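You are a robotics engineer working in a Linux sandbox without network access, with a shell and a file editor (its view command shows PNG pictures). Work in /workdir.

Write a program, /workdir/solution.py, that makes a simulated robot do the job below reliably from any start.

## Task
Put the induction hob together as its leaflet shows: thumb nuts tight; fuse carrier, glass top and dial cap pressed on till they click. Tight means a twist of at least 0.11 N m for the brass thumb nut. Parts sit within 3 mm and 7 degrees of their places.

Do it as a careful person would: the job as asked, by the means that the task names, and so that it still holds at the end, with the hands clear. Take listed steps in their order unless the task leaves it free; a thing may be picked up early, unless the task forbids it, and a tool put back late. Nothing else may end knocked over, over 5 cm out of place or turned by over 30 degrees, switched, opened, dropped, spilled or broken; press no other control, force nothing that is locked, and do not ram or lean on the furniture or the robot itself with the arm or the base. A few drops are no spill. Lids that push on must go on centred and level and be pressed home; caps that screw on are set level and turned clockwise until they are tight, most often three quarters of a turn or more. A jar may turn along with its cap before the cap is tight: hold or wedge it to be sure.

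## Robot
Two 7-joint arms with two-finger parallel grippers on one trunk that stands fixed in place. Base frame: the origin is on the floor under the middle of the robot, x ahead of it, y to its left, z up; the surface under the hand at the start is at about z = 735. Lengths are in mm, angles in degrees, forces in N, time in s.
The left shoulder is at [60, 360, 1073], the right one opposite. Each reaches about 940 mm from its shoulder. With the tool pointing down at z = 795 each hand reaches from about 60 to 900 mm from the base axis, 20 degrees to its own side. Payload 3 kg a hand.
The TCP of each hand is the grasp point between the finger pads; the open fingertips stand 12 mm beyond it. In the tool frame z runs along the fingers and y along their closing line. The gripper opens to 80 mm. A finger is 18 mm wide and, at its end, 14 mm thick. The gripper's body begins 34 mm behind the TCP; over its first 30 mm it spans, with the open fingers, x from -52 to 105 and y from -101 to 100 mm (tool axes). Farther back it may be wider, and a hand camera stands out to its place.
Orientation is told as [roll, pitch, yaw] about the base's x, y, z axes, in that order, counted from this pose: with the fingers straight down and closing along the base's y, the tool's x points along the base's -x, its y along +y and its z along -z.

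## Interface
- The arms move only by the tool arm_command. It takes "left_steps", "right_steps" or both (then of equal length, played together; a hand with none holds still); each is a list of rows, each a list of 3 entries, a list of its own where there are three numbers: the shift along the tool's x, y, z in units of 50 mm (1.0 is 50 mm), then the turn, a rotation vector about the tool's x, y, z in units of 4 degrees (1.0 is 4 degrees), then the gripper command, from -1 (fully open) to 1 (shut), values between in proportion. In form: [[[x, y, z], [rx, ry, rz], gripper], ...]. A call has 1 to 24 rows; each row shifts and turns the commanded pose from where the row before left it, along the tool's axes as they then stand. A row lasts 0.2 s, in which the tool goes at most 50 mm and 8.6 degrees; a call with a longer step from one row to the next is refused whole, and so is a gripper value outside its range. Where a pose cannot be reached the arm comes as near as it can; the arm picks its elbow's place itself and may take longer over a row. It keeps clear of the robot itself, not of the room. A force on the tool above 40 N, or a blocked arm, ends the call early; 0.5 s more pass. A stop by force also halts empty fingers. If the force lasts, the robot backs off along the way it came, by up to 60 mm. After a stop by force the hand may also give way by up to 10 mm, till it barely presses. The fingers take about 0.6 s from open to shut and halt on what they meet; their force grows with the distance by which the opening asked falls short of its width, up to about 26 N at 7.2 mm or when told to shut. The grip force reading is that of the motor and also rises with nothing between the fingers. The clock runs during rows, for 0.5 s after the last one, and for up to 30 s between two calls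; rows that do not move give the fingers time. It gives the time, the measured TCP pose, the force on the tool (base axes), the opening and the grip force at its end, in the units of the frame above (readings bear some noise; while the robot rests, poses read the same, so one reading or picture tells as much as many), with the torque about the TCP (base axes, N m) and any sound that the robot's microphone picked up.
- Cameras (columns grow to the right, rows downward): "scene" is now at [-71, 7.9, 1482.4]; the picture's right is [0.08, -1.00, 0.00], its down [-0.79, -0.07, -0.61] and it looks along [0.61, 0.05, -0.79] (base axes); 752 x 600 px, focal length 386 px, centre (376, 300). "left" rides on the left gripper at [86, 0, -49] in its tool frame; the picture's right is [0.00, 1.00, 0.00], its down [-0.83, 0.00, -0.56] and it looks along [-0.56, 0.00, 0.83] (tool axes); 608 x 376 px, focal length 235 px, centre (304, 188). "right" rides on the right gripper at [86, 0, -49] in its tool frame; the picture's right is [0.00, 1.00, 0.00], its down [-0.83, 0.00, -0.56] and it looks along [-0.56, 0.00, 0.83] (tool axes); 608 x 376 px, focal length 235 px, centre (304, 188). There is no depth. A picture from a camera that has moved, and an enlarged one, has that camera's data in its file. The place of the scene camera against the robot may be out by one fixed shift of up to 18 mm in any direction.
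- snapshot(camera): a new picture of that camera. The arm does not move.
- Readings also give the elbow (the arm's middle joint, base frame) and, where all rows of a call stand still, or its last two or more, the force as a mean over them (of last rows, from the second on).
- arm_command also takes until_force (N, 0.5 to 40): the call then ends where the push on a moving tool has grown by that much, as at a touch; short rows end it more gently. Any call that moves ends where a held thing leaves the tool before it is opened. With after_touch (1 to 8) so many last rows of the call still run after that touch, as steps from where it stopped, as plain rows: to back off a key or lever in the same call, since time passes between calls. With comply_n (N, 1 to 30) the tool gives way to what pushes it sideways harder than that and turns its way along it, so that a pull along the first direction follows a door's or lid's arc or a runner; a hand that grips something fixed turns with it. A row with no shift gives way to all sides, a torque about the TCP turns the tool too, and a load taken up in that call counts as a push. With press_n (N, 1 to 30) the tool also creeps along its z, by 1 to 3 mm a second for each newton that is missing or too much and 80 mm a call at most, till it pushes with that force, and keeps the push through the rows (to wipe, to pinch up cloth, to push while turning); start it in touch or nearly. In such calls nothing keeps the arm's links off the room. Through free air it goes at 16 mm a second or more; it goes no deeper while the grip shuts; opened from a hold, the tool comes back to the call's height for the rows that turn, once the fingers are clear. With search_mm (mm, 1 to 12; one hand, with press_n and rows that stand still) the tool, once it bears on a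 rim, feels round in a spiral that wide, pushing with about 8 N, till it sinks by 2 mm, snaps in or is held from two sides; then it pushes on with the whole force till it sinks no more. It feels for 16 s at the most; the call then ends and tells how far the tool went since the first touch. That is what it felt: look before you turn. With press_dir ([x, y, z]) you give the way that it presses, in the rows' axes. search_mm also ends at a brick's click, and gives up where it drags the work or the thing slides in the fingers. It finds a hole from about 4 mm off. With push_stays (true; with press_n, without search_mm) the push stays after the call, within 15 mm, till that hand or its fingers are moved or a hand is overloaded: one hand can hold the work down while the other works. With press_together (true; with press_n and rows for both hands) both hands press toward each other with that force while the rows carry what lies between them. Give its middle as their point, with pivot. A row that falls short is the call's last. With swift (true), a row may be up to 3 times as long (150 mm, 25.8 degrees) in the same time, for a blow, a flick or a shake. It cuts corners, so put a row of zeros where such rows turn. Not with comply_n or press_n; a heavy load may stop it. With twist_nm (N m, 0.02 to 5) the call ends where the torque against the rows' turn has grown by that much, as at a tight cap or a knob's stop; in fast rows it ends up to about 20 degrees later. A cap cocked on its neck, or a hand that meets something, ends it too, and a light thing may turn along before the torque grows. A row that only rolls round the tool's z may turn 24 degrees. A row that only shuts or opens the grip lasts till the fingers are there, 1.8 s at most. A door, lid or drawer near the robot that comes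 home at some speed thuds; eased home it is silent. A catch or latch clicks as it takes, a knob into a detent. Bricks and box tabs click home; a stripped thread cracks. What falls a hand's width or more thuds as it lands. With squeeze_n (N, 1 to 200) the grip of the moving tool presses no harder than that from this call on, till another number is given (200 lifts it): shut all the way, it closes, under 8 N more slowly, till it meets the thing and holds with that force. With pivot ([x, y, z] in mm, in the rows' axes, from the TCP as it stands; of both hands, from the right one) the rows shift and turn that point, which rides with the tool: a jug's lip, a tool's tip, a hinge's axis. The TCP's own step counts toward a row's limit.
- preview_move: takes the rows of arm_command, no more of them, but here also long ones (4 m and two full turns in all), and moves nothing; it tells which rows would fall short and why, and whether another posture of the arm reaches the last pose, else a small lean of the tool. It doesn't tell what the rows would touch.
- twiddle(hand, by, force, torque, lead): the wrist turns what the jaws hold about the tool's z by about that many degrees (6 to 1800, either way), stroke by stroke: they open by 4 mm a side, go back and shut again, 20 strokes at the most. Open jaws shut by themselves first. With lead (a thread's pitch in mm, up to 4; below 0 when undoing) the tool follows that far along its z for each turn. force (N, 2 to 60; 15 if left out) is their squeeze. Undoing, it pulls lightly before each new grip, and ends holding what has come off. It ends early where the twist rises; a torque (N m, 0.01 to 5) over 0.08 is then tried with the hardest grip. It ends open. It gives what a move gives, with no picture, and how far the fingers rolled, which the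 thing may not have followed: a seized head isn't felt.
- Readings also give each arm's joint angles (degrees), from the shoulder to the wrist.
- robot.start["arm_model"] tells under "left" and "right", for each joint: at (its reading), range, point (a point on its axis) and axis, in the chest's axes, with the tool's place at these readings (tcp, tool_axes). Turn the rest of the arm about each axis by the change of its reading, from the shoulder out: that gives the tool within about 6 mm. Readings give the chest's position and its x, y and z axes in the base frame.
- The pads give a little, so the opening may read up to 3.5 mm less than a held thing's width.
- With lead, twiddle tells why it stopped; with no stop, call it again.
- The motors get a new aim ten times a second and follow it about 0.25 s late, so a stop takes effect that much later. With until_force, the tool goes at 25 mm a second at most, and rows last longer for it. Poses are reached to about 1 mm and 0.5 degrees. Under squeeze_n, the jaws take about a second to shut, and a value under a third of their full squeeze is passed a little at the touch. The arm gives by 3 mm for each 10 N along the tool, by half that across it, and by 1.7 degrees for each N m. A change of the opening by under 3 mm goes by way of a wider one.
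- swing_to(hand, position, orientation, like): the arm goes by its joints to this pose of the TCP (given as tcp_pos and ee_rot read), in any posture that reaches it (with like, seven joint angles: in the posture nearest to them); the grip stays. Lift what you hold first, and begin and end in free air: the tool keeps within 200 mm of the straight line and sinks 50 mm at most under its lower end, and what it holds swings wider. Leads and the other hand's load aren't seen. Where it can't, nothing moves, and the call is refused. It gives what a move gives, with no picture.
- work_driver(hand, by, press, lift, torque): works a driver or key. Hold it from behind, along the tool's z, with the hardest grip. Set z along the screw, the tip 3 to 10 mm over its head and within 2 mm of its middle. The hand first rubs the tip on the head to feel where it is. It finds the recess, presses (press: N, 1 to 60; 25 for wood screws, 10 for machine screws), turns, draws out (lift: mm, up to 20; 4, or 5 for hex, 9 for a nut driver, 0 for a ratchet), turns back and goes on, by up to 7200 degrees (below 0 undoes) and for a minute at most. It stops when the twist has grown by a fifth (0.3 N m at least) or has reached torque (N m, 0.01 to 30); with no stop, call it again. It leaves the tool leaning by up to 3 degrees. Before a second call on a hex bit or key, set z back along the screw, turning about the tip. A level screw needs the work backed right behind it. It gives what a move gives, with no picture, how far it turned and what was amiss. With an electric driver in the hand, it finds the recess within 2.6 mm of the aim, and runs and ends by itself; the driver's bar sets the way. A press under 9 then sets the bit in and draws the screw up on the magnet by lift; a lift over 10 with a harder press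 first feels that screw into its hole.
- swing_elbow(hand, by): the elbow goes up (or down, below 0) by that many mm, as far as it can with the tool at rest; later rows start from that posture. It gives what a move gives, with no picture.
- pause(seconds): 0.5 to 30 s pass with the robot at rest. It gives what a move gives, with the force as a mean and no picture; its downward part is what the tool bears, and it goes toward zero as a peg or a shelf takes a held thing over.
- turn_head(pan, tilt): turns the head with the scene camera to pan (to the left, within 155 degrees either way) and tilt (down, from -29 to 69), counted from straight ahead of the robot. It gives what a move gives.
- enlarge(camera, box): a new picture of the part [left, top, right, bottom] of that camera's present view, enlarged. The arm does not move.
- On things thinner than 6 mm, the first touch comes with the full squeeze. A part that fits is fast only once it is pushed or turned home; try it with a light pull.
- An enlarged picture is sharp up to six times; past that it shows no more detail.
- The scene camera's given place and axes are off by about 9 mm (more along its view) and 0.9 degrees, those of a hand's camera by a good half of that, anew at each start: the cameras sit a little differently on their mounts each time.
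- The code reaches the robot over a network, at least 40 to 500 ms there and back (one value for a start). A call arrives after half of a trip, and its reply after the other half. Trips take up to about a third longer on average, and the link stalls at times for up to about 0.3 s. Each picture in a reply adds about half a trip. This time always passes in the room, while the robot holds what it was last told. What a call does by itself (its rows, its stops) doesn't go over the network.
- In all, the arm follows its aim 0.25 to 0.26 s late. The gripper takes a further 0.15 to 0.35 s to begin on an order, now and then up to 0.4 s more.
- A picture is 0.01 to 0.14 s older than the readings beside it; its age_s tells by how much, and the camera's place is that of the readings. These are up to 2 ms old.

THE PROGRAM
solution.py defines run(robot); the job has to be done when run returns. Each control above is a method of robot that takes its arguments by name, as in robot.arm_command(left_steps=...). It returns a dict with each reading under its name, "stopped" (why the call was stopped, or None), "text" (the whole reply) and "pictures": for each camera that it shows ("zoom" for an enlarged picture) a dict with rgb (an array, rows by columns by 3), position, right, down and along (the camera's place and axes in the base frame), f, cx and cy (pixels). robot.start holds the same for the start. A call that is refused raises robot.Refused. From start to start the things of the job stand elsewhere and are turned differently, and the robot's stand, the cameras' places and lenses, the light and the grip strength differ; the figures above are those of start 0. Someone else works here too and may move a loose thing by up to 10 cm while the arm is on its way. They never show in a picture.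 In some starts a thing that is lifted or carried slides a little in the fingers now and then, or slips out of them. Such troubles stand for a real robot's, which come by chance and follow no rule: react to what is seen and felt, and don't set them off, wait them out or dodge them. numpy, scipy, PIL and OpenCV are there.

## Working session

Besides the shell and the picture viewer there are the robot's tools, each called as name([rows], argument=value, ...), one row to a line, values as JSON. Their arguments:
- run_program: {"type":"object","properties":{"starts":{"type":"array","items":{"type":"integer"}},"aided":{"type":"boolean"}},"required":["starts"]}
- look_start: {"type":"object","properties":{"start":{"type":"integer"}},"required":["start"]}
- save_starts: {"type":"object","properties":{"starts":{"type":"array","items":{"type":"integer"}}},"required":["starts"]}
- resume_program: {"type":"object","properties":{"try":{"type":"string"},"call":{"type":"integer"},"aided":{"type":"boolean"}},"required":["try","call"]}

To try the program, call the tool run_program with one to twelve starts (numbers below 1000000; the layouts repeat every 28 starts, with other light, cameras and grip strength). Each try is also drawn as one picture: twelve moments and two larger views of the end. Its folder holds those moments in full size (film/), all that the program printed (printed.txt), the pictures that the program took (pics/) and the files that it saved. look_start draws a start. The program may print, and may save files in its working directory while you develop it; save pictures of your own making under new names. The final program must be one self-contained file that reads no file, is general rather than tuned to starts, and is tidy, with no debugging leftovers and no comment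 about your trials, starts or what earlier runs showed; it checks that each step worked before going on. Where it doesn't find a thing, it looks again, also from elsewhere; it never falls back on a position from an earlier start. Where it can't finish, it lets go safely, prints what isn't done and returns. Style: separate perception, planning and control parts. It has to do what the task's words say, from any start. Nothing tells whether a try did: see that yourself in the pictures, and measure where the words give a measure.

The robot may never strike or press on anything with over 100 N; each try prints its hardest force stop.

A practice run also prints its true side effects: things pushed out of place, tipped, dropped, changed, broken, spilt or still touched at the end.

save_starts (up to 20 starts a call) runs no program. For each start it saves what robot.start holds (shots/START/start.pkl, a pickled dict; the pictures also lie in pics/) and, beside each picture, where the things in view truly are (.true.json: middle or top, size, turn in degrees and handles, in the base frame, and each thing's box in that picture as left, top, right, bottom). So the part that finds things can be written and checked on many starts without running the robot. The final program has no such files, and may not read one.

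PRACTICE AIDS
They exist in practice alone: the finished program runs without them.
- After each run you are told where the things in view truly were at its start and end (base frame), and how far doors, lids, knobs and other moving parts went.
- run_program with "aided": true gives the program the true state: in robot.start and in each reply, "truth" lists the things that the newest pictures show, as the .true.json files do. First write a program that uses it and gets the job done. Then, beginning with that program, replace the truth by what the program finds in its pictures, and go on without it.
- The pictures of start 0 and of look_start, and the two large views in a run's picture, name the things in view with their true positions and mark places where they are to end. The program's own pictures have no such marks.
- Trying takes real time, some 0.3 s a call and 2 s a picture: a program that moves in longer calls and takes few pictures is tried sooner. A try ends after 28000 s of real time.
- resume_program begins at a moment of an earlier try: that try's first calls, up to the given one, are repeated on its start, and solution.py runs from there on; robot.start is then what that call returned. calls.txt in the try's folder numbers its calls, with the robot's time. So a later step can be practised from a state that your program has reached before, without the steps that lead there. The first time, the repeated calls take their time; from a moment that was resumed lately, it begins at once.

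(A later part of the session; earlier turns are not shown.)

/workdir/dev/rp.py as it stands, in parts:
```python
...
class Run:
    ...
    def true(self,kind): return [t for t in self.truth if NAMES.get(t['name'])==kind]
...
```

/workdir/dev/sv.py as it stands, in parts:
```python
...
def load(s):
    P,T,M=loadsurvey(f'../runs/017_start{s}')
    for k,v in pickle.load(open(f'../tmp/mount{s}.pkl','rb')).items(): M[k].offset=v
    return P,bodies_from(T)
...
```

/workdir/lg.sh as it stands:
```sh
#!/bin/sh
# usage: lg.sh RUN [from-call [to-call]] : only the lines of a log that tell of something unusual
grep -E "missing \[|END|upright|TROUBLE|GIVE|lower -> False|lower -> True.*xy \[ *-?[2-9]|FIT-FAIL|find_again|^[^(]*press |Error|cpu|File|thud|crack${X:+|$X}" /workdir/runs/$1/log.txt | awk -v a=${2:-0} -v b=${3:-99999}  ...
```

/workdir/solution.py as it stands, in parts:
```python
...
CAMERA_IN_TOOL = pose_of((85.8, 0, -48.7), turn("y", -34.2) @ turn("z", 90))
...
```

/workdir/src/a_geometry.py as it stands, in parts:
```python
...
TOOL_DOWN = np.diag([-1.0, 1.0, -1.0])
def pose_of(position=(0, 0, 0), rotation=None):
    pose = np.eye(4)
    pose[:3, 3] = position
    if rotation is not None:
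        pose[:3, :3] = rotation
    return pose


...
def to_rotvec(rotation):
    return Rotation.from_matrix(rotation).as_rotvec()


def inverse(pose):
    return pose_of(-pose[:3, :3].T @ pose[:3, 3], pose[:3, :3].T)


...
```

```bash
cd /workdir && cat dev/harness.py dev/t6.py dev/calx.py dev/rp.py
```

```text
import json, time, traceback
NAMES={'hob base':'base','hob fan rotor':'rotor','hob fan bracket':'bracket','air guide':'guide','hob main board':'main board','hob heat sink':'sink','mains inlet':'inlet','vent grille':'grille','hob coil':'coil','green key board':'key board','display module':'display','red fuse carrier':'fuse','brass thumb nut':'nut','hob glass top':'glass','hob dial cap':'cap','heat sensor':'sensor','hob parts rack':'rack','glass rest':'rest'}
def lines(o): return [l[:230] for l in o['text'].split('\n') if not l.startswith(('left_','right_','clock','chest','head','left joints','right joints','stopped','picture')) and l.strip()]
def show(pose): return ' '.join(f'{v:.1f}' for v in np.r_[pose[:3,3],Rotation.from_matrix(pose[:3,:3]).as_euler('xyz',degrees=True)])
class DEV: seen={}; rec=None; n=0; truth=[]; clock=0; log=None; t0=time.process_time(); trials=[]; crew=None; job=None
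def log(*a):
    DEV.log=DEV.log or open('log.txt','w'); print(f'[{DEV.n} {DEV.clock:.0f}s]',*a,file=DEV.log,flush=True)
def record(name,k,o):
    DEV.rec=DEV.rec or open('replies.jsonl','w')
    r={a:b for a,b in o.items() if a not in('pictures','truth')}; r['pictures']={c:{a:b for a,b in p.items() if a!='rgb'} for c,p in o.get('pictures',{}).items()}; r['n']=DEV.n
    print(json.dumps([name,k,r],default=lambda v:np.asarray(v).tolist()),file=DEV.rec,flush=True)
_recognise=recognise
def recognise(wanted,*a,**k):
    r=_recognise(wanted,*a,**k); log('  recognise',wanted[0] if len(wanted)==1 else '',len(a[0]),'views:',', '.join(f'{b.kind} {m:.2f} @{b.centre[0]:.0f},{b.centre[1]:.0f}' for b,m in r.items())); return r
_call=Link.call
def _logged(self,name,**k):
    DEV.n+=1
    try: o=_call(self,name,**k)
    except Trouble as t: log('  refused',t); raise
    DEV.clock=o.get('clock',DEV.clock)
    if o.get('truth'):
        DEV.truth=o['truth']
        for t in o['truth']: DEV.seen[(t['name'],tuple(t['centre']))]=t
    record(name,k,o)
    if name not in('snapshot','enlarge'):
        opts={a:b for a,b in k.items() if 'steps' not in a and a not in('like','orientation','position','hand')}; L=[l for l in lines(o) if 'ran' not in l[:5]]
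        sides=[s for s in('left','right') if s+'_steps' in k or k.get('hand')==s]; st=o['stopped'] or ''
        if 'changed by as much' in st: st='TOUCH'
        if opts or L or st or name!='arm_command' or len(sides)>1: log('  .',name[:5],*opts.items(),*[f"{s[0]} z {o[s+'_tcp_pos'][2]} F {o[s+'_force']} w {o[s+'_gripper_width']}" for s in sides],st[:230],*L)
    return o
Link.call=_logged
def overlay(pic,body,others):
    im=((pic.rgb[...,::-1]/255.)**.7*255).astype('uint8'); m=EdgeMatch(body,pic,others,1.0)
    if len(m.pixels):
        for q,o in zip(m.pixels,m.misses(.7)[1]>.14): cv2.circle(im,(int(q[0]*16),int(q[1]*16)),10,(255,255,0) if o else (255,0,255),-1,cv2.LINE_AA,4)
    return im
_trial=Scene.trial
def _logtrial(self,body,pose,pictures,*a,**k):
    r=_trial(self,body,pose,pictures,*a,**k); DEV.trials.append((r,pictures)); return r
Scene.trial=_logtrial
def _fitlog(tag,scene,body,pose,extra):
    if not DEV.trials: return
    pictures=DEV.trials[0][1]; ims=[overlay(p,Body(body.kind,pose),[b for b in scene.bodies if b is not body]) for p in pictures[-2:]]
    cv2.imwrite(f'f{DEV.n:04d}_{body.kind[:5].replace(" ","")}.jpg',np.hstack([cv2.resize(i,(608,376)) for i in ims]),[1,80])
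    log('  '+tag,body.kind,'/'.join(f'{r[0]:.2f}' for r,_ in DEV.trials),extra); DEV.trials=[]
_refit=Scene.refit
def _logrefit(self,body,pictures,*a,**k):
    before=body.pose; DEV.trials=[]; ok=_refit(self,body,pictures,*a,**k); pose=body.pose if ok else max(DEV.trials,key=lambda t:t[0][0])[0][1]
    _fitlog('fit' if ok else 'FIT-FAIL',self,body,pose,'d '+show(inverse(before)@pose)); return ok
Scene.refit=_logrefit
_see=Handler.see_load
def _logsee(self,hand,*a):
    before=hand.hold; DEV.trials=[]; body=hand.load
    try: return _see(self,hand,*a)
    finally: _fitlog('held',self.scene,body,body.pose,'d '+show(inverse(before)@hand.hold)+f' w {hand.opening}')
Handler.see_load=_logsee
def traced(cls,name,before=None,after=None):
    f=getattr(cls,name); static=isinstance(cls.__dict__[name],staticmethod)
    def g(*a,**k):
        if before: log(name,before(*a))
        r=f(*a,**k)
        if after: log(name,'->',after(r,*a))
        return r
    setattr(cls,name,staticmethod(g) if static else g)
traced(Handler,'grasp',lambda s,h,b,g,o:f'{b.kind} {h.side} lean {g.lean} skew {g.skew} handle {g.handle.width} open {o:.0f} {truth_vs(b)}')
traced(Handler,'set_down',lambda s,h,g:f'{h.load.kind} {show(g)}')
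traced(Handler,'lower',None,lambda r,s,h,seat,tool:f'{r} {h.tool[2,3]-tool[2,3]:.1f} of {seat.entry} xy {np.round((h.tool-tool)[:2,3],1)}')
traced(Handler,'set_upright',lambda s,b:f'{b.kind} {show(b.pose)}')
traced(Pair,'take',lambda s,b,g:f'PAIR {b.kind} {show(b.pose)} to {show(g)}')
traced(Handler,'error',None,lambda r,s,b,seat,*h:f'{b.kind} {r[0]:.1f} mm {r[1]:.1f} deg {truth_vs(b)}')
traced(Handler,'press',lambda s,b,f,*a:f'{b.kind} {f}')
traced(Finder,'find_again',lambda s,b,n:f'{b.kind} {n.round()}',lambda r,s,b,n:f'{show(b.pose)} {truth_vs(b)}')
_init=Trouble.__init__
def _loginit(self,*a):
    _init(self,*a); log('TROUBLE',*a,'@',' '.join(f'{f.name}:{f.lineno}' for f in traceback.extract_stack()[-7:-1] if f.name not in('g','__init__')))
Trouble.__init__=_loginit
def truth_vs(body):
    T=[t for t in DEV.truth if NAMES.get(t['name'])==body.kind]
    if not T: return ''
    t=min(T,key=lambda t:np.linalg.norm(np.subtract(t['centre'],body.centre))); return f"vs truth {np.round(body.centre-t['centre'],1)} yaw {wrap(yaw_of(body.pose)-t['yaw'],SYMMETRY.get(body.kind,360) or 1):.1f} tilt {t['tilt']}"
def save_state(crew,name,job=None):
    sc=crew.scene; json.dump(dict(n=DEV.n,table=[sc.table.pose.tolist(),sc.table.half.tolist()],bodies=[(b.kind,b.pose.tolist(),sc.bodies.index(sc.parents[b]) if b in sc.parents else None) for b in sc.bodies],truth=list(DEV.seen.values()),
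      parts=[(LEAFLET.index(s),sc.bodies.index(b)) for s,b in job.parts.items()] if job else [],start={k:crew.link.robot.start[k] for k in('arm_model','chest position')},
      hands=[(h.mount.offset.tolist(),h.bias.tolist(),h.asked,h.mount.table) for h in crew.hands]),open(f's_{name}.json','w'),default=lambda v:np.asarray(v).tolist()); log('STATE',name)
def load_state(robot,path):
    d=json.load(open(path)); crew=Crew.__new__(Crew); robot.start.update(d['start']) if 'arm_model' not in robot.start else None
    crew.link=Link(robot); crew.hands=[Hand(crew.link,s) for s in('left','right')]; crew.reaches=[h.reach for h in crew.hands]; crew._relief=None,None
    crew.scene=sc=Scene(Table(*map(np.array,d['table']))); sc.bodies=[Body(k,np.array(p)) for k,p,_ in d['bodies']]
    sc.parents={b:sc.bodies[r[2]] for b,r in zip(sc.bodies,d['bodies']) if r[2] is not None}; crew.surveyed=True; DEV.n=d['n']
    for h,(m,b,a,t) in zip(crew.hands,d['hands']): h.mount.offset,h.bias,h.asked,h.mount.table=np.array(m),np.array(b),a,None if t is None else np.array(t,np.float32)
    job=Job(crew); job.parts={LEAFLET[s]:sc.bodies[b] for s,b in d['parts']}; return crew,job

traced(Job,'shift_glass',lambda s,x:f'{x}')
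traced(Job,'clear_away',lambda s,b:f'{b.kind} {apply(inverse(s.rest.pose),b.centre).round()}')
traced(Job,'clear_round_glass',None,lambda r,s:(save_state(s.crew,'clear',s),s.scene.missing())[1])
traced(Job,'raise_base',None,lambda r,s:save_state(s.crew,'base',s))
traced(Job,'lower_base',None,lambda r,s:save_state(s.crew,'stand',s))
traced(Job,'close',None,lambda r,s,seat:save_state(s.crew,'glass',s))
traced(Job,'mount',None,lambda r,s,seat:save_state(s.crew,f'{LEAFLET.index(seat):02d}{seat.kind[:4]}',s))
def run(robot):
    crew=Crew(robot); record('start',{},robot.start)
    try:
        Survey(crew).run(); sc=crew.scene; save_state(crew,'survey')
        log('missing',sc.missing(),'table',sc.table.z,sc.first('base').pose[2,3],[show(h.mount.offset) for h in crew.hands],'cpu',time.process_time()-DEV.t0)
        job=Job(crew); job.TRIES=3; skip=set(); und=job.undone; job.undone=lambda:[s for s in und() if s not in skip]
        while True:
            try: job.run(); break
            except Trouble:
                step=job.next_step(); log('GIVE UP',step[0].__name__,step[1:] and step[1].kind); job.back_off(); job.empty_hands()
                if step[0]==job.mount: skip.add(step[1])
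                elif step[0]==job.clear_round_glass and job.shifts: job.shifts=[]
                else: break
        for h in crew.hands: crew.park(h)
        log('END undone',[s.kind for s in und()])
    except Exception: log(traceback.format_exc()[-900:])
    log('cpu',time.process_time()-DEV.t0)
exec(open('/workdir/dev/rp.py').read())
for s in sys.argv[1:]:
    R=Run(f'023_start{s}'); sc=R.scene; N=R.state['n']
    # survey snapshots: those up to the first zoom after the two finger zooms
    z=R.zooms(); ns=[n for n in R.snaps() if z[1]<n<z[2]-1]; old={c:R.mounts[c].offset.copy() for c in('left','right')}
    g0,b0=sc.first('glass').pose,sc.first('base').pose; out={}
    for mode in 'ab':
        pics=[R.pic(n) for n in ns]; bias={}
        for c in old:
            R.mounts[c].offset=old[c].copy()
            bias[c]=np.median([np.array(sh[4][c+'_tcp_pos'])-R.pic(sh[0]).screens[0].pose[:3,3] for sh in R.shots if sh[0] in ns and sh[2]==c],0)
        if mode=='b':
            for p in pics: p.stated=shifted(p.stated,bias[p.cam])
        glass,base=Body('glass',flat_pose(*g0[:2,3],763,yaw_of(g0))),Body('base',flat_pose(*b0[:2,3],735,yaw_of(b0)))
        r=fit(dict.fromkeys((glass, base), Belief((5, 5, 0.005, 0.01, 0.01, 2))), pics, [], (4,2, 1, 0.8), [R.mounts[c] for c in old])
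        for k,c in enumerate(old):
            p=R.pic(z[k]); f=p.screens[0]; p.screens=[]; t=f.pose
            fit({f:Belief((3,3,3,.01,.01,.01))},[p],[],(3,1.5,.7,.4))
            out.setdefault(c,[]).append(f"{mode} fing {(inverse(t)@f.pose)[:3,3]} dm {R.mounts[c].offset[:3,3]-old[c][:3,3]}")
        if mode=='a':
            fit(dict.fromkeys((glass, base), Belief((5, 5, 3, 0.01, 0.01, 2))), pics, [], (1, 0.8,.8), [R.mounts[c] for c in old]); free=(glass.pose[2,3]-763,base.pose[2,3]-735)
    for c in old: print(s,c[0],'bz %.1f'%bias[c][2],*out[c],'free',np.round(free,1),flush=True)
exec(open('/workdir/dev/core.py').read())
def records(run):
    files=sorted(glob.glob(f'/workdir/runs/{run}/pics/*.png'),key=lambda f:int(os.path.basename(f).split('_')[0])); first=[f for f in files if os.path.basename(f).startswith('000_')]; files=[f for f in files if f not in first]; out=[]
    for line in open(f'/workdir/runs/{run}/replies.jsonl'):
        try: name,k,r=json.loads(line)
        except Exception: break
        for c,p in r['pictures'].items():
            if name=='start': p['file']=f'/workdir/runs/{run}/pics/000_{c}.png'
            elif files: p['file']=files.pop(0)
        out.append((name,k,r))
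    return out
def withrgb(p): return dict(p,rgb=cv2.imread(p['file'])[...,::-1].copy())
class Run:
    def __init__(self,run,state='s_survey.json'):
        self.R=records(run); self.start=self.R[0][2]; self.mounts={c:Mount() for c in('left','right','scene')}; self.shots=[]; rd=self.start; f=f'/workdir/runs/{run}/{state}'
        for n,(name,k,r) in enumerate(self.R):
            n=r.get('n',n)
            if 'left_tcp_pos' in r: rd=r
            if name in('snapshot','enlarge') and 'file' in list(r['pictures'].values())[0]: self.shots.append((n,name,k['camera'],list(r['pictures'].values())[0],rd))
        if os.path.exists(f):
            self.state=d=json.load(open(f)); self.scene=sc=Scene(Table(*map(np.array,d['table']))); sc.bodies=[Body(k,np.array(p)) for k,p,_ in d['bodies']]
            sc.parents={b:sc.bodies[r[2]] for b,r in zip(sc.bodies,d['bodies']) if r[2] is not None}
            for c,h in zip(('left','right'),d['hands']): self.mounts[c].offset=np.array(h[0])
            self.truth=d['truth']
        self.reaches=[Reach(s,self.start['arm_model'][s],self.start['chest position']) for s in('left','right')] if 'arm_model' in self.start else None
    def pic(self,n):
        _,name,c,p,rd=next(s for s in self.shots if s[0]==n); q=Picture(withrgb(p),self.mounts[c]); q.n=n; q.cam=c
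        if c!='scene': q.screens=[Body('hand',q.stated@inverse(CAMERA_IN_TOOL),hand_shape(round(rd[c+'_gripper_width'])))]
        return q
    def snaps(self): return [s[0] for s in self.shots if s[1]=='snapshot']
    def zooms(self): return [s[0] for s in self.shots if s[1]=='enlarge']
    def true(self,kind): return [t for t in self.truth if NAMES.get(t['name'])==kind]
def draw(pic,bodies,others=None):
    im=gam(pic.rgb[...,::-1],.7).copy()
    for b in bodies:
        m=EdgeMatch(b,pic,bodies if others is None else others,1.0)
        if len(m.pixels):
            for q,o in zip(m.pixels,m.misses(.7)[1]>.14): cv2.circle(im,(int(q[0]*16),int(q[1]*16)),9,(255,255,0) if o else (255,0,255),-1,cv2.LINE_AA,4)
    cv2.putText(im,str(getattr(pic,'n','')),(4,16),0,.55,(0,255,255),1); return im
```

```bash
cd /workdir && for s in 0 1 2 4 5 10; do echo "== $s"; grep -E "STATE|cpu" runs/023_start$s/log.txt | sed -E 's/STATE //; s/missing.*cpu/cpu/' | tr '\n' ' ' | cut -c1-600; echo; done; ./lg.sh 023_start10 | head -70
```

```text
== 0
[99 210s] survey [99 210s] cpu 48.212256369 [249 432s] clear [268 467s] base [301 506s] 00guid [333 548s] 01roto [365 590s] 02brac [394 628s] 03main [428 668s] 04fuse [576 942s] 05sink [609 984s] 06gril [639 1029s] 08coil [670 1066s] 09sens [746 2196s] 10nut [934 4815s] 13key  [999 4957s] 14disp [1090 5088s] glass [1165 5182s] 16cap [1166 5187s] cpu 180.902841784 

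== 1
[78 170s] survey [78 170s] cpu 42.360786041 [179 326s] clear [199 362s] base [234 408s] 00guid [268 452s] 01roto [301 502s] 02brac [332 541s] 03main [371 600s] 04fuse [413 667s] 05sink [445 716s] 06gril [477 758s] 07inle [504 800s] 08coil [533 835s] 09sens [862 5650s] 13key  [896 5694s] 14disp [931 5750s] stand [1057 5968s] cpu 154.965022076 

== 2
[84 152s] survey [84 152s] cpu 40.549410755 [143 232s] clear [173 284s] base [207 319s] 00guid [240 359s] 01roto [284 419s] 02brac [313 451s] 03main [369 518s] 04fuse [658 1113s] 06gril [692 1174s] 07inle [720 1226s] 08coil [752 1265s] 09sens [1011 5312s] 13key  [1105 5420s] 14disp [1108 5437s] cpu 168.887575517 

== 4
[103 241s] survey [103 241s] cpu 43.489311924999996 [253 458s] clear [272 490s] base [307 535s] 00guid [356 619s] 01roto [389 657s] 02brac [418 696s] 03main [450 729s] 04fuse [507 815s] 05sink [539 868s] 06gril [598 947s] 07inle [625 982s] 08coil [656 1014s] 09sens [934 5345s] 13key  [967 5383s] 14disp [998 5431s] stand [1047 5491s] glass [1079 5534s] 16cap [1080 5539s] cpu 146.23322546699998 

== 5
[98 220s] survey [98 220s] cpu 45.686490618 [245 455s] clear [265 492s] base [322 582s] 00guid [355 634s] 01roto [386 677s] 02brac [416 722s] 03main [455 796s] 04fuse [486 842s] 05sink [520 895s] 06gril [570 994s] cpu 118.333717909 

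== 10
[102 217s] survey [102 217s] cpu 43.571514707999995 [225 401s] clear [245 434s] base [279 474s] 00guid [311 514s] 01roto [344 554s] 02brac [375 587s] 03main [410 632s] 04fuse [443 683s] 05sink [502 777s] 06gril [542 827s] 07inle [570 866s] 08coil [602 909s] 09sens [787 2610s] 13key  [822 2649s] 14disp [991 2912s] cpu 154.953620892 

[102] missing ['inlet'] table 735.0556724226939 731.0271180850531 ['-5.8 -3.2 -8.0 0.1 -0.1 -0.1', '0.4 2.2 -2.7 -0.4 0.5 -0.
[443]   FIT-FAIL base 0.51 d 2.8 -3.0 -0.6 -0.4 -0.7 0.3
[534] press inlet 7
[637] TROUBLE the nut does not come tight @ mount tighten
[660] TROUBLE the nut does not come tight @ mount tighten
[679] TROUBLE the nut does not come tight @ mount tighten
[679] GIVE UP g nut
[682] TROUBLE the left arm does not reach its goal @ mount seat fetch take travel move
[685] TROUBLE the left arm does not reach its goal @ mount seat fetch take travel move
[688] TROUBLE the left arm does not reach its goal @ mount seat fetch take travel move
[688] GIVE UP g nut
[715] lower -> True 3.3 of 10 xy [-5.   0.8]
[721] TROUBLE the nut does not come tight @ mount tighten
[736] TROUBLE the nut does not come tight @ mount tighten
[757] TROUBLE the nut does not come tight @ mount tighten
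[757] GIVE UP g nut
[857]   FIT-FAIL base 0.12 d -7.1 -6.6 0.1 -0.0 0.0 -1.4
[857] TROUBLE the base is not where it was @ lower_base lay confirm
[859] find_again base [737. -60. 763.]
[860]   . arm_c l z 891.3 F [0.7, 0.7, 0.9] w 79.3 stopped in row 2 (right hand): the held thing left the tool; the commanded
[860] TROUBLE the left hand was stopped on its way @ find_again inspect view use park travel
[862] find_again base [737. -60. 763.]
[900] find_again -> 737.6 -59.6 731.1 0.0 0.0 -137.0 T[ 0.6  0.5 -1.9] yaw -0.0
[942] TROUBLE the glass does not click @ _run_code close
[981] press glass 29
[989] TROUBLE the glass does not click @ _run_code close
[989] GIVE UP g glass
[991] END undone ['nut', 'nut', 'nut', 'glass', 'cap']
[991] cpu 154.953620892
```

```bash
cd /workdir && cat > dev/bias.py <<'E'
exec(open('/workdir/dev/rp.py').read())
for s in sys.argv[1:]:
    R=Run(s)
    for c in('left','right'):
        B=[]
        for n,name,cam,p,rd in R.shots:
            if cam==c and name=='snapshot':
                st=pose_of(p['position'],Rotation.from_matrix(np.array([p['right'],p['down'],p['along']]).T).as_matrix())@inverse(CAMERA_IN_TOOL)
                rot=Rotation.from_euler('xyz',rd[c+'_ee_rot'],degrees=True).as_matrix()@TOOL_DOWN
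                B.append(np.r_[np.array(rd[c+'_tcp_pos'])-st[:3,3],np.degrees(to_rotvec(rot@st[:3,:3].T))])
        B=np.array(B); p=R.start['pictures'][c]
        st=pose_of(p['position'],Rotation.from_matrix(np.array([p['right'],p['down'],p['along']]).T).as_matrix())@inverse(CAMERA_IN_TOOL)
        print(s,c,len(B),'start',np.round(R.start[c+'_tcp_pos']-st[:3,3],2),'med',np.median(B,0).round(2),'mad',(1.48*np.median(abs(B-np.median(B,0)),0)).round(2))
E
python3 dev/bias.py 023_start0 023_start1 023_start2 023_start4 023_start5
```

```text
023_start0 left 108 start [-0.6   0.01 -0.19] med [-0.75  0.1  -0.35 -0.01 -0.02 -0.01] mad [0.22 0.2  0.21 0.04 0.04 0.06]
023_start0 right 94 start [-0.2  -0.04 -1.21] med [-0.15 -0.07 -0.91 -0.02 -0.01  0.  ] mad [0.18 0.2  0.25 0.04 0.04 0.04]
023_start1 left 71 start [-0.7  -0.16 -0.19] med [-0.72 -0.14 -0.21 -0.08 -0.02 -0.02] mad [0.21 0.24 0.24 0.05 0.04 0.04]
023_start1 right 124 start [-0.19  0.   -0.88] med [-0.09 -0.12 -0.96 -0.09 -0.02 -0.02] mad [0.2  0.22 0.27 0.04 0.05 0.06]
023_start2 left 12 start [ 0.91  0.02 -0.46] med [ 0.89  0.15 -0.55  0.1   0.1   0.01] mad [0.18 0.17 0.29 0.05 0.02 0.03]
023_start2 right 163 start [ 0.02  0.09 -1.34] med [ 0.14  0.19 -1.22  0.07  0.08  0.01] mad [0.17 0.21 0.29 0.04 0.04 0.04]
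023_start4 left 102 start [ 0.36  1.11 -0.29] med [ 0.32  0.95 -0.48  0.   -0.08 -0.01] mad [0.16 0.21 0.21 0.04 0.03 0.04]
023_start4 right 86 start [ 0.16 -0.02 -1.19] med [ 0.01  0.21 -1.17 -0.02 -0.09 -0.  ] mad [0.2  0.21 0.25 0.04 0.05 0.05]
023_start5 left 54 start [-0.59 -0.12 -0.08] med [-0.38 -0.3  -0.38  0.06 -0.03  0.02] mad [0.23 0.25 0.22 0.05 0.05 0.05]
023_start5 right 66 start [ 0.01 -0.19 -0.88] med [-0.02 -0.14 -0.76  0.03 -0.03  0.03] mad [0.23 0.23 0.3  0.05 0.03 0.06]
```

```bash
cd /workdir && cat dev/tw.py; python3 dev/tw.py 023_start1 | head -24 | cut -c1-170; echo; python3 dev/tw.py 023_start4 | head -16 | cut -c1-170; echo;  python3 dev/tw.py 023_start10 | head -12 | cut -c1-170; grep -m3 -A0 "twidd" runs/023_start4/log.txt | cut -c1-700
```

```text
import json,sys
for run in sys.argv[1:]:
    last=None; out=[]
    for l in open(f'/workdir/runs/{run}/replies.jsonl'):
        n,k,r=json.loads(l)
        if n=='twiddle':
            h=k['hand']
            if last[0]!='twiddle': out.append(f"\n {r['n']}{h[0]} from {last[1][h+'_tcp_pos'][2]}:")
            roll=[x for x in r['text'].split('\n') if 'rolled' in x][0].split()[-1][:-2]
            out.append(f"{r[h+'_tcp_pos'][2]-850:.1f}/{roll}"+('' if not r['stopped'] else 'T' if 'torque' in r['stopped'] else '!'+r['stopped'][:14]))
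        if 'left_tcp_pos' in r: last=(n,r)
    print(run,*out)
023_start1 
 559l from 856.1: 5.0/900 6.3/900 8.0/900 8.0/900 8.0/900 7.9/900 8.9/900 8.6/701 
 580l from 856.7: 8.1/900 8.1/900 8.2/900 8.0/900 8.3/900 8.2/900 8.4/900 7.5/865T 
 601l from 856.3: 7.7/900 7.8/900 8.2/900 7.8/900 7.7/900 7.8/900 8.1/900 8.3/900 
 666r from 855.9: 5.0/900 4.0/900 3.7/900 3.3/900 4.6/900 5.0/900 5.2/900 5.1/900 
 688l from 858.2: 8.6/900 8.0/900 8.0/900 8.2/900 8.1/900 8.1/900 8.4/900 8.3/900 
 709l from 857.2: 8.0/900 8.1/900 8.1/900 8.6/820 8.2/890 7.6/900 8.3/900 8.1/900 
 748l from 856.7: 5.7/900 5.6/900 7.5/900 9.1/900 6.7/286T 7.7/120 8.5/900 8.9/848 
 769l from 857.6: 7.9/900 9.1/900 8.5/900 8.1/900 8.6/900 7.9/900 8.7/900 8.1/900 
 790l from 858.6: 7.3/816 8.0/900 7.9/900 8.3/900 7.9/900 7.7/715 10.1/123!the grip shut 

023_start4 
 685r from 855.5: 3.3/900 3.5/900 3.4/508T 4.0/120 5.1/786 5.7/841T 5.8/120 7.0/900 
 707l from 856.7: 7.8/900 8.2/900 8.1/900 8.0/900 8.0/900 8.5/900 8.4/900 8.1/900 
 728l from 857.1: 8.2/900 8.2/900 8.0/900 8.3/900 7.9/900 7.8/900 7.7/849 10.0/41!the grip shut  
 773r from 853.8: 2.0/900 2.0/900 2.6/674T 2.7/120 2.3/900 2.5/900 2.1/900 2.5/462T 
 793r from 855.7: 4.7/900 5.2/900 4.6/900 4.5/900 4.6/900 4.9/900 4.7/900 4.8/900 
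 814r from 855.9: 4.4/900 4.1/900 4.3/186T 4.4/120 4.3/900 4.8/900 4.3/900 4.3/175T 
 851l from 858.6: 8.0/900 8.2/900 7.4/862T 7.4/120 8.4/900 8.0/900 8.5/900 8.5/900 
 876r from 856.3: 6.1/900 6.1/302T 6.7/120 6.6/900 5.8/900 5.7/301T 6.2/120 5.8/900 
 898r from 857.0: 7.4/900 7.4/900 7.8/900 8.1/900 7.8/445T 8.1/120 8.1/900 7.9/900

023_start10 
 633r from 855.7: 4.4/900 2.6/900 3.0/636!it turns too h 
 651l from 856.9: 6.8/900 7.1/90T 6.4/120 8.0/900 8.2/900 8.2/900 7.7/276T 8.3/120 
 670l from 857.6: 8.5/900 8.1/900 8.4/900 8.1/900 7.5/900 9.1/900 8.5/900 8.2/811 
 719l from 856.4: 8.2/0!the grip shut  
 734r from 857.4: 8.3/0!the jaws are s 
 748r from 857.2: 6.1/900 5.6/900 5.4/900 5.0/900 5.7/900 5.5/900 4.3/900 4.3/900
[685 1114s]   . twidd ('by', 900) ('force', 15) ('torque', 0.17600000000000002) ('lead', 0.7) r z 853.3 F [0.0, 1.0, 0.2] w 28.4  stops so far: 1, the hardest at 40 N fingers rolled: 900.0 strokes: 6
[686 1177s]   . twidd ('by', 900) ('force', 15) ('torque', 0.17600000000000002) ('lead', 0.7) r z 853.5 F [-0.5, 0.7, 0.3] w 28.4  stops so far: 1, the hardest at 40 N fingers rolled: 900.0 strokes: 6
[687 1228s]   . twidd ('by', 900) ('force', 15) ('torque', 0.17600000000000002) ('lead', 0.7) r z 853.4 F [-0.1, -0.9, -0.1] w 28.1 the twist at the wrist rose to the torque asked for stops so far: 1, the hardest at 40 N fingers rolled: 508.0 strokes: 5
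```

```bash
cd /workdir && sed -n 1,176p src/b_shapes.py | grep -nE "^def |^class |^    def " ; grep -n "def disc" -A8 src/b_shapes.py; grep -n "def patch" -A6 src/b_shapes.py; grep -rn "30\.5\|10\.7" src/*.py | cut -c1-170; python3 - <<'E'
import json,glob
for s in (0,1,2,3):
    for f in glob.glob(f'/workdir/shots/{s}/pics/*.true.json'):
        for t in (lambda d: d if isinstance(d,list) else d.get('things',d))(json.load(open(f))):
            if 'glass' in t['name'] or 'base' in t['name']: print(s,{k:v for k,v in t.items() if k not in('box','handles')})
E
```

```text
7:class Solid:
16:    def flat(self):
20:    def corners(self):
24:    def gap(self, points):
32:    def hides(self, points, eye, shrink=0.15):
48:    def edges(self, step):
66:    def skin(self, step):
83:def box(x0, x1, y0, y1, z0, z1, tone, bevel=0.4, frame=None):
89:def rod(x, y, radius, z0, z1, tone, bevel=0.0):
93:def disc(x, y, radius, z, tone="hole"):
97:def patch(x0, x1, y0, y1, z, tone):
101:class Shape:
104:    def __init__(self, solids, step):
121:    def gap(self, points):
124:    def hides(self, points, eye):
127:    def _true_edges(self, index, solid):
142:    def _true_skin(self, solid):
150:    def outline(self, eye):
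93:def disc(x, y, radius, z, tone="hole"):
94-    return rod(x, y, radius, z, z, tone)
95-
96-
97-def patch(x0, x1, y0, y1, z, tone):
98-    return box(x0, x1, y0, y1, z, z, tone, 0.0)
99-
100-
101-class Shape:
97:def patch(x0, x1, y0, y1, z, tone):
98-    return box(x0, x1, y0, y1, z, z, tone, 0.0)
99-
100-
101-class Shape:
102-    """The solids of a thing, with sample points on their visible edges and faces."""
103-
src/c_models.py:106:    return [box(-156.2, 156.2, -118.1, 118.1, 0, 30.5, "grey", 0.5), patch(-143, 143, -105, 105, 30.5, "glass"),
src/c_models.py:107:            disc(121, -42, 4.7, 30.5), patch(110, 132, 10.5, 48.7, 30.5, "red"), disc(-28, 0, 82.6, 30.5, "glass")]
src/c_models.py:112:    return [rod(0, 0, 3, 0, 10.7, "metal", 1.5)]
src/c_models.py:140:    return [rod(-28, 0, 82.6, 30.1, 30.5, "glass")]
src/c_parts.py:31:    "glass": [Handle(0, 0, 30.5, 30.5, 0)],
src/c_parts.py:77:SHAFT_ON_GLASS = pose_of((121, -42, 30.5))
src/e_scene.py:42:        decks = {"rack": 3, "glass": 30.5, "base": 7, "main board": 2, "coil": 8, "key board": 2}
src/g_relief.py:91:RIMS = {"glass": 30.5, "base": 44.0}
0 {'name': 'hob base', 'centre': [689.0, 343.0, 761.0], 'size': [292.0, 216.0, 52.0], 'yaw': -135.0, 'tilt': 0, 'foot_top_z': [735.0, 787.0]}
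0 {'name': 'hob glass top', 'centre': [458.0, 93.0, 778.0], 'size': [312.0, 236.0, 31.0], 'yaw': -138.0, 'tilt': 0, 'foot_top_z': [763.0, 794.0]}
0 {'name': 'hob base', 'centre': [689.0, 343.0, 761.0], 'size': [292.0, 216.0, 52.0], 'yaw': -135.0, 'tilt': 0, 'foot_top_z': [735.0, 787.0]}
0 {'name': 'hob glass top', 'centre': [458.0, 93.0, 778.0], 'size': [312.0, 236.0, 31.0], 'yaw': -138.0, 'tilt': 0, 'foot_top_z': [763.0, 794.0]}
0 {'name': 'hob base', 'centre': [689.0, 343.0, 761.0], 'size': [292.0, 216.0, 52.0], 'yaw': -135.0, 'tilt': 0, 'foot_top_z': [735.0, 787.0]}
0 {'name': 'hob glass top', 'centre': [458.0, 93.0, 778.0], 'size': [312.0, 236.0, 31.0], 'yaw': -138.0, 'tilt': 0, 'foot_top_z': [763.0, 794.0]}
1 {'name': 'hob base', 'centre': [830.0, 5.0, 761.0], 'size': [292.0, 216.0, 52.0], 'yaw': -180.0, 'tilt': 0, 'foot_top_z': [735.0, 787.0]}
1 {'name': 'hob base', 'centre': [830.0, 5.0, 761.0], 'size': [292.0, 216.0, 52.0], 'yaw': -180.0, 'tilt': 0, 'foot_top_z': [735.0, 787.0]}
1 {'name': 'hob base', 'centre': [830.0, 5.0, 761.0], 'size': [292.0, 216.0, 52.0], 'yaw': -180.0, 'tilt': 0, 'foot_top_z': [735.0, 787.0]}
2 {'name': 'hob base', 'centre': [834.0, -304.0, 761.0], 'size': [292.0, 216.0, 52.0], 'yaw': -180.0, 'tilt': 0, 'foot_top_z': [735.0, 787.0]}
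2 {'name': 'hob glass top', 'centre': [502.0, -320.0, 778.0], 'size': [312.0, 236.0, 31.0], 'yaw': -180.0, 'tilt': 0, 'foot_top_z': [763.0, 794.0]}
2 {'name': 'hob base', 'centre': [834.0, -304.0, 761.0], 'size': [292.0, 216.0, 52.0], 'yaw': -180.0, 'tilt': 0, 'foot_top_z': [735.0, 787.0]}
2 {'name': 'hob glass top', 'centre': [502.0, -320.0, 778.0], 'size': [312.0, 236.0, 31.0], 'yaw': -180.0, 'tilt': 0, 'foot_top_z': [763.0, 794.0]}
2 {'name': 'hob base', 'centre': [834.0, -304.0, 761.0], 'size': [292.0, 216.0, 52.0], 'yaw': -180.0, 'tilt': 0, 'foot_top_z': [735.0, 787.0]}
2 {'name': 'hob glass top', 'centre': [502.0, -320.0, 778.0], 'size': [312.0, 236.0, 31.0], 'yaw': -180.0, 'tilt': 0, 'foot_top_z': [763.0, 794.0]}
3 {'name': 'hob base', 'centre': [823.0, 0.0, 761.0], 'size': [292.0, 216.0, 52.0], 'yaw': 178.0, 'tilt': 0, 'foot_top_z': [735.0, 787.0]}
3 {'name': 'hob glass top', 'centre': [502.0, -20.0, 778.0], 'size': [312.0, 236.0, 31.0], 'yaw': -180.0, 'tilt': 0, 'foot_top_z': [763.0, 794.0]}
3 {'name': 'hob base', 'centre': [823.0, 0.0, 761.0], 'size': [292.0, 216.0, 52.0], 'yaw': 178.0, 'tilt': 0, 'foot_top_z': [735.0, 787.0]}
3 {'name': 'hob glass top', 'centre': [502.0, -20.0, 778.0], 'size': [312.0, 236.0, 31.0], 'yaw': -180.0, 'tilt': 0, 'foot_top_z': [763.0, 794.0]}
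3 {'name': 'hob base', 'centre': [823.0, 0.0, 761.0], 'size': [292.0, 216.0, 52.0], 'yaw': 178.0, 'tilt': 0, 'foot_top_z': [735.0, 787.0]}
3 {'name': 'hob glass top', 'centre': [502.0, -20.0, 778.0], 'size': [312.0, 236.0, 31.0], 'yaw': -180.0, 'tilt': 0, 'foot_top_z': [763.0, 794.0]}
```

```bash
cd /workdir && cat src/h_plan.py
```

```text
@dataclass(eq=False)
class Grip:
    """A tool pose in the frame of the thing that it holds.

    A thin thing may be met askew: the fingers turn it into line as they shut.
    """
    tool: np.ndarray
    handle: Handle
    skew: float = 0.0
    cost: float = 0.0

    @property
    def lean(self):
        return round(180 - tilt_of(self.tool))

    @property
    def entry(self):
        """The tool's pose before the fingers shut."""
        middle = pose_of((self.handle.x, self.handle.y, 0))
        return middle @ flat_pose(0, 0, 0, self.skew) @ inverse(middle) @ self.tool

    def opening(self, margin, skewed=True):
        skew = np.radians(abs(self.skew) * skewed)
        return min(80.0, self.handle.width / np.cos(skew) + 28 * np.tan(skew) + 2 * margin)


PAD = np.array([(x, 0, z) for x in spaced(-9, 9, 1) for z in spaced(-6.5, 11.7, 1)])


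@functools.lru_cache(maxsize=None)
def grips_of(kind):
    """All grips on a thing's handles, with the tool leaning about its closing line; the best first."""
    found = []
    for rank, handle in enumerate(HANDLES[kind]):
        bearings = range(0, 360, 30) if handle.closing is None else (handle.closing, handle.closing + 180)
        skews = (0, 22, -22, 44, -44) if handle.width < 5 and kind != "base" else (0,)
        for closing, lean, skew in itertools.product(bearings, (0, 10, -10, 19, -19, 28, -28, 38, 47), skews):
            rotation = turn("z", closing - 90) @ turn("y", lean) @ TOOL_DOWN
            pad = PAD @ rotation.T
            height = handle.tips - pad[:, 2].min() + 0.5
            middle = pad[pad[:, 2] + height < handle.top].mean(0)
            cost = 0.25 * rank + abs(lean) / (30 if handle.closing is not None else 18) + abs(skew) / 15
            grip = Grip(pose_of((handle.x - middle[0], handle.y - middle[1], height), rotation), handle, skew, cost)
            if SHAPES[kind].gap(apply(grip.entry, hand_points(round(grip.opening(2))))).min() > 0:
                found.append(grip)
    return sorted(found, key=lambda grip: grip.cost)


def holds_of(reaches, kind, lean=90):
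    """Each arm with each grip on a thing, the best grips first."""
    return [(reach, grip) for grip in grips_of(kind) if grip.lean <= lean for reach in reaches]


def taking(reach, grip, pose, relief):
    """The cost of taking a thing, and the opening to come with; None where it is not possible."""
    for margin, cost in ((6, 0), (3, 0.4)):
        found = stance(reach, pose @ grip.entry, grip.opening(margin), relief)
        if found:
            return found.cost + cost, grip.opening(margin)
    return None


def setting(reach, grip, goals, relief):
    """The cost of setting a thing down at the easiest of the goals, and that goal; None where it is not possible."""
    options = []
    for goal in goals:
        found = stance(reach, raised(goal, grip.handle.short) @ grip.tool, grip.opening(2, False), relief)
        if found:
            middle, eye = apply(goal, (grip.handle.x, grip.handle.y, grip.handle.tips)), apply(found.tool, CAMERA_IN_TOOL[:3, 3])
            blind = relief.headroom(np.linspace(middle, eye + 20 * UP, 60)[5:], 1) < 0
            options.append((found.cost + 0.8 * blind, goal))
    return min(options, key=lambda option: option[0], default=None)


def can_take(holds, pose, relief):
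    return any(taking(reach, grip, pose, relief) for reach, grip in holds)


@dataclass
class Carry:
    """One hand takes a thing with one grip and sets it down at a goal."""
    reach: Reach
    grip: Grip
    goal: np.ndarray
    cost: float


def plan_carry(holds, pose, goals, relief, later=None):
    """The cheapest carry from a pose (None for a thing in hand) to one of the goals; later is the relief there."""
    best = None
    for reach, grip in holds:
        if best and grip.cost + 0.4 > best.cost:
            break
        taken = (0.0,) if pose is None else taking(reach, grip, pose, relief)
        there = taken and setting(reach, grip, goals, later or relief)
        if there and (best is None or grip.cost + taken[0] + there[0] < best.cost):
            best = Carry(reach, grip, there[1], grip.cost + taken[0] + there[0])
    return best


def onward(holds, goals, relief):
    """The best of the holds with which a thing can be set down at one of the goals."""
    return list(itertools.islice((hold for hold in holds if setting(*hold, goals, relief)), 30))


def slides():
    """Ways in which a load may have slid between the pads."""
    return [pose_of((x, 0, z), turn("y", tilt)) for x, z, tilt in
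            ((0, 0, 0), (0, 5, 0), (0, 0, 12), (0, 0, -12), (5, 2, 0), (-5, 2, 0), (0, 4, 25), (0, 4, -25))]


def misses():
    """Offsets with which to try a seat, should the part not go in where it was seen."""
    return [0 * UP] * 2 + [heading(angle) for angle in range(45, 360, 90)]


def plan_press(reaches, body, relief, present=None):
    """An arm and a pose at which its shut fingers touch the top of a thing; None if there is none."""
    handle = HANDLES[body.kind][0]
    point, options = apply(body.pose, (handle.x, handle.y, handle.top)), []
    for reach, roll, lean in itertools.product(reaches, range(0, 360, 30), (0, 12, 24)):
        outward = bearing(point - reach.shoulder)
        rotation = turn("z", outward) @ turn("y", -lean) @ turn("z", yaw_of(body.pose) + roll - outward) @ TOOL_DOWN
        tips = np.array(list(itertools.product((-9, 9), (-14, 14), (11.7,)))) @ rotation.T
        tool = pose_of(point - tips[tips[:, 2] < tips[:, 2].min() + 1].mean(0), rotation)
        found = stance(reach, raised(tool, 3), 0, relief)
        if found:
            away = 0 if present is None else distance(tool, present) / 200 + angle_between(tool, present) / 200
            options.append((found.cost + lean / 10 + away, reach, tool))
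    return min(options, key=lambda option: option[0])[1:] if options else None


def free_poses(hull, relief, yaws, price):
    """Poses on the table at which a hull has room, with unlike ones first by their price and their room."""
    table = relief.table
    spots = table.grid(12, 20)
    clear = cv2.distanceTransform(np.uint8(relief.tenths <= 0), cv2.DIST_L2, 5)
    hull = hull[ConvexHull(hull[:, :2]).vertices] * (1, 1, 0)
    rim = np.linspace(hull, np.roll(hull, 1, 0), 1 + 48 // len(hull), endpoint=False).reshape(-1, 3)
    foot = np.vstack([rim, 0.8 * rim, 0.6 * rim, 0.35 * rim[::2], 0 * rim[:1]])
    rooms = []
    for yaw in yaws:
        points = spots[:, None] + foot @ turn("z", yaw).T
        cells = np.clip(np.round(apply(relief.to_cells, points)[..., :2]).astype(int), 0, np.subtract(clear.shape, 1))
        rooms.append(np.minimum(clear[cells[..., 0], cells[..., 1]], 2 * table.inset(points)).min(1))
    rooms = np.array(rooms)
    costs = np.where(rooms > 8, 30 / np.maximum(rooms, 1) + price(spots), np.inf)
    given = [[] for _ in yaws]
    for row, column in zip(*np.unravel_index(np.argsort(costs, axis=None), costs.shape)):
        if costs[row, column] == np.inf:
            return
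        if all(np.linalg.norm(spots[column] - other) > 35 for other in given[row]):
            given[row].append(spots[column])
            yield flat_pose(*spots[column], yaws[row])


def spans_of(reaches, spots):
    return np.array([np.linalg.norm((spots - reach.shoulder)[:, :2], axis=1) for reach in reaches])


def plan_staging(kind, holds, pose, relief, later, onward, attitude=np.eye(3)):
    """A carry to a free place on the table from where one of the onward holds can take the thing."""
    if pose is not None:
        holds = list(itertools.islice((hold for hold in holds if taking(*hold, pose, relief)), 10))

    def price(spots):
        spans = [spans_of({reach for reach, _ in group}, spots).min(0) for group in (holds, onward)]
        return sum(np.maximum(np.abs(span - 560) - 140, 0) / 60 for span in spans) + 40 / later.table.inset(spots).clip(1)

    lying, carries = pose_of((0, 0, -(SHAPES[kind].hull @ attitude[2]).min()), attitude), []
    yaws = range(0, 360, 90 if SYMMETRY.get(kind) == 0 and attitude[2, 2] == 1 else 30)
    places = free_poses(apply(lying, SHAPES[kind].hull), later, yaws, price) if holds and onward else ()
    for count, place in enumerate(itertools.islice(places, 400)):
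        goal = place @ lying
        carry = plan_carry(holds, pose, [goal], relief, later)
        after = carry and plan_carry(onward, goal, [goal], later)
        if after:
            carries.append((carry.cost + after.cost + count / 60, carry))
        if len(carries) > 7:
            break
    return min(carries, key=lambda item: item[0], default=(0, None))[1]


@functools.lru_cache(maxsize=None)
def clamping_faces(kind, axis):
    """Where the pads can bear when they close along one of a part's axes.

    Gives a frame with its y along that axis, a grid across it, and for each pair of faces their two heights
    and a map: 1 where both bear, and far below 0 where something stands in the way.
    """
    shape, frame, pairs = SHAPES[kind], np.roll(np.eye(3), axis - 1, 0), []
    grid = np.stack(np.meshgrid(*(np.arange(v.min() - 28, v.max() + 28, 0.5) for v in (shape.hull @ frame).T[::2]), indexing="ij"), -1)

    def gap(height):
        return shape.gap(np.insert(grid, 1, height, -1) @ frame.T)

    for low, high in {(round(c[:, axis].min(), 1), round(c[:, axis].max(), 1)) for c in (shape.hull, shape.bulk[0].corners)}:
        if high - low < 74:
            in_way = np.min([gap(y) for y in (low - 2, low - 8, high + 2, high + 8)], 0) < 1.5
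            pairs.append((low, high, (np.maximum(gap(low + 0.25), gap(high - 0.25)) < 0) - 1000 * in_way))
    return frame, grid, pairs


@functools.lru_cache(maxsize=None)
def turning_grips(kind, before, after):
    """Grips on a part that keep the hand off the table whichever of two of its directions points up."""
    shape, ups, found = SHAPES[kind], np.array([before, after]), []
    for axis in np.flatnonzero(np.abs(ups).max(0) < 0.15):
        frame, grid, pairs = clamping_faces(kind, axis)
        spots = grid[32:-32:3, 32:-32:3].reshape(-1, 2)
        for (low, high, face), side, angle in itertools.product(pairs, (0, 180), range(0, 360, 5)):
            rotation, hand = frame @ turn("y", angle) @ turn("z", side), hand_points(round(high - low + 6))
            places = np.insert(spots, 1, (low + high) / 2, 1) @ frame.T
            sunk = (hand @ rotation.T @ ups.T - 0.04 * np.abs(hand[:, :1])).min(0) - (shape.hull @ ups.T).min(0)
            clear = np.all(places @ ups.T + sunk > 1.2, 1) & np.all(ups @ rotation[:, 2] < -0.4)
            cells = np.round((spots[clear, None] + (PAD @ rotation.T @ frame)[:, ::2] - grid[0, 0]) / 0.5).astype(int)
            shares = face[cells[..., 0], cells[..., 1]].sum(1) / np.clip((face > 0).sum() / 4, 1, 250)
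            if shares.max(initial=0) > 0.25:
                best = (np.minimum(shares, 1) - np.linalg.norm(places[clear] - shape.centre, axis=1) / 100).argmax()
                tool, cost = pose_of(places[clear][best], rotation), 0.5 / min(shares[best], 1) + 2 + (ups @ rotation[:, 2]).sum()
                if shares[best] > 0.2 and shape.gap(apply(tool, hand)).min() > 1:
                    found.append(Grip(tool, Handle(0, 0, shape.centre[2], shape.high[2], high - low), 0, cost))
    return sorted(found, key=lambda grip: grip.cost)


@functools.lru_cache(maxsize=None)
def turnings(kind, before, goes):
    """The first goes that set a tipped part upright within so many: the grips for each, and the attitude to let go in.

    The part may be let go while it still leans, if it then falls the right way.
    """
    found = []
    for after in resting_ups(kind):
        angle = np.degrees(np.arccos(np.clip(np.dot(unit(before), unit(after)), -1, 1)))
        if 20 < angle < 125 and (after[2] > 0.75 or (goes > 1 and turnings(kind, after, goes - 1))):
            axis = unit(np.cross(after, before))
            for share in (0, 0.3, 0.5, 0.7):
                short = share * min(steadiness(kind, after, np.cross(unit(after), axis)), angle)
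                up = from_rotvec(np.radians(short) * axis) @ unit(after)
                grips = turning_grips(kind, before, tuple(up.round(3)))
                found += [(grips[0].cost + short / 40 + share, grips, attitude_of(up))] if grips else []
    return [option[1:] for option in sorted(found, key=lambda option: option[0])]


def plan_righting(reaches, body, relief):
    """A carry that turns a tipped part nearer to upright, or else brings it to where that can be done."""
    def holds(grips):
        return [(reach, grip) for grip in grips for reach in reaches]

    up = nearest_up(body.kind, body.pose)
    options = next(filter(None, (turnings(body.kind, up, goes) for goes in (1, 2, 3))), [])
    plans = [(holds(grips), holds(grips), attitude) for grips, attitude in options]
    plans += [(holds(turning_grips(body.kind, up, up)), holds(grips), attitude_of(unit(up))) for grips, _ in options[:2]]
    return next(filter(None, (plan_staging(body.kind, now, body.pose, relief, relief, then, attitude)
                              for now, then, attitude in plans)), None)


def plan_stand(reaches, base, glass, relief):
    """A free place on the table to which both hands can carry the base, and where glass and cap can be put on."""
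    seats = {seat.kind: seat for seat in LEAFLET}
    caps, bare = holds_of(reaches, "cap", 0)[:8], Relief(relief.table, [body for body in relief.bodies if body.kind != "glass"])
    corners = np.array([(1, 1, 0), (1, -1, 0), (-1, 1, 0), (-1, -1, 0)]) * SHAPES["glass"].high

    def price(spots):
        spans = spans_of(reaches, spots)
        return (np.maximum(spans - 600, 0).sum(0) / 60 + np.maximum(420 - spans, 0).sum(0) / 40
                + np.linalg.norm((spots - glass[:3, 3])[:, :2], axis=1) / 300)

    def within_reach(goal):
        left, right = spans_of(reaches, apply(goal, corners))
        return np.maximum(left, right[::-1]).min() < 880

    plans = []
    yaws = yaw_of(glass) + np.array([0, -15, 15, -30, 30, -45, 45, -65, 65, -90, 90])
    for count, goal in enumerate(filter(within_reach, free_poses(SHAPES["glass"].hull, relief, yaws, price))):
        on_top = goal @ seats["glass"].pose
        first = plan_cradles(reaches, "base", [base, goal], relief)
        second = first and plan_cradles(reaches, "glass", [glass, on_top], bare)
        if second and plan_carry(caps, None, seats["cap"].poses(on_top @ SHAFT_ON_GLASS), relief):
            plans.append((first[0] + second[0] + count / 40 + abs(wrap(yaw_of(goal) - yaw_of(glass))) / 60, goal))
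        if len(plans) > 5 or count > (20 if plans else 80):
            break
    return min(plans, key=lambda plan: plan[0], default=(0, None))[1]


def glass_on_rest(rest, shift, relief):
    """The pose of the glass when it is set down that far along its rest; one end may come to lie on the base."""
    half, bars = SHAPES["glass"].high, SHAPES["rest"].high
    corners = np.array([(1, 1, 0), (1, -1, 0), (-1, -1, 0), (-1, 1, 0)]) * (half - 1)
    rim = np.linspace(corners, np.roll(corners, 1, 0), 200).reshape(-1, 3)
    hinge = rest @ pose_of((-np.sign(shift) * bars[0], 0, bars[2]))
    for tilt in np.arange(0, 6, 0.2):
        pose = hinge @ pose_of(rotation=turn("y", -np.sign(shift) * tilt)) @ inverse(hinge) @ rest @ pose_of((shift, 0, bars[2]))
        if relief.headroom(apply(pose, rim), 0) > -0.8:
            return pose
    return None


def plan_view(reach, point, far, relief, present, facing=None, slant=0.0, lowest=0.0):
    """A stance from which the hand's camera, about that far away, has the point in the middle of its view."""
    outward, options = bearing(point - reach.shoulder), []
    for back, roll, lean in itertools.product((0, 14, 28, 42), range(0, 360, 30), (14, 24, 34)):
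        sight = turn("z", outward) @ turn("y", -back)
        rotation = sight @ turn("z", roll) @ turn("y", lean) @ TOOL_DOWN
        tool = pose_of(point + far * sight[:, 2] - rotation @ CAMERA_IN_TOOL[:3, 3], rotation)
        turned = abs(wrap(roll - facing)) / 25 if facing is not None else angle_between(tool, present) / 150
        options.append((abs(back - slant) / 12 + (34 - lean) / 40 + turned, raised(tool, max(0.0, lowest - tool[2, 3]))))
    best = None
    for cost, tool in sorted(options, key=lambda option: option[0]):
        if best and cost > best.cost:
            break
        eye = apply(tool, CAMERA_IN_TOOL[:3, 3])
        if relief.headroom(apply(tool, hand_points(80)), 14) < 25:
            continue
        found = stance(reach, tool, 80, relief)
        if found and found.posture.slack > 6:
            found.cost += cost + 3 * any(b.hides(point[None], eye)[0] for b in relief.bodies if b.shape.radius > 150)
            best = found if best is None or found.cost < best.cost else best
    return best


def plan_route(reach, start, joints, goal, points, relief, level=False):
    """Up, round the shoulder and down again, as low as the points that ride with the tool allow.

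    Gives the poses, the posture over the goal, and whether the arm can follow the poses between.
    """
    floors = [relief.headroom(apply(pose, points), 14) for pose in (start, goal)]
    if distance(start, goal) < 60 and angle_between(start, goal) < 20 and min(floors) > 8:
        return [goal], reach.solve(goal), True
    for height in np.arange(min(start[2, 3], goal[2, 3]), relief.table.z + 460, 12):
        first, last = (raised(pose, max(0.0, height - pose[2, 3])) for pose in (start, goal))
        posture = reach.solve(last) if min(relief.headroom(apply(p, points), 14) for p in (first, last)) > 14 else None
        if posture is None:
            continue
        arc = reach.arc(first, joints, last, posture.joints, level)
        if all(relief.headroom(apply(pose, points), 14) > 14 for pose in arc):
            postures = [(pose, reach.solve(pose)) for pose in arc[::2]]
            if all(relief.headroom(arm_points(*pair), 14) > 0 for pair in postures if pair[1]):
                return [first, *arc, goal], posture, all(pair[1] for pair in postures)
    return None
```

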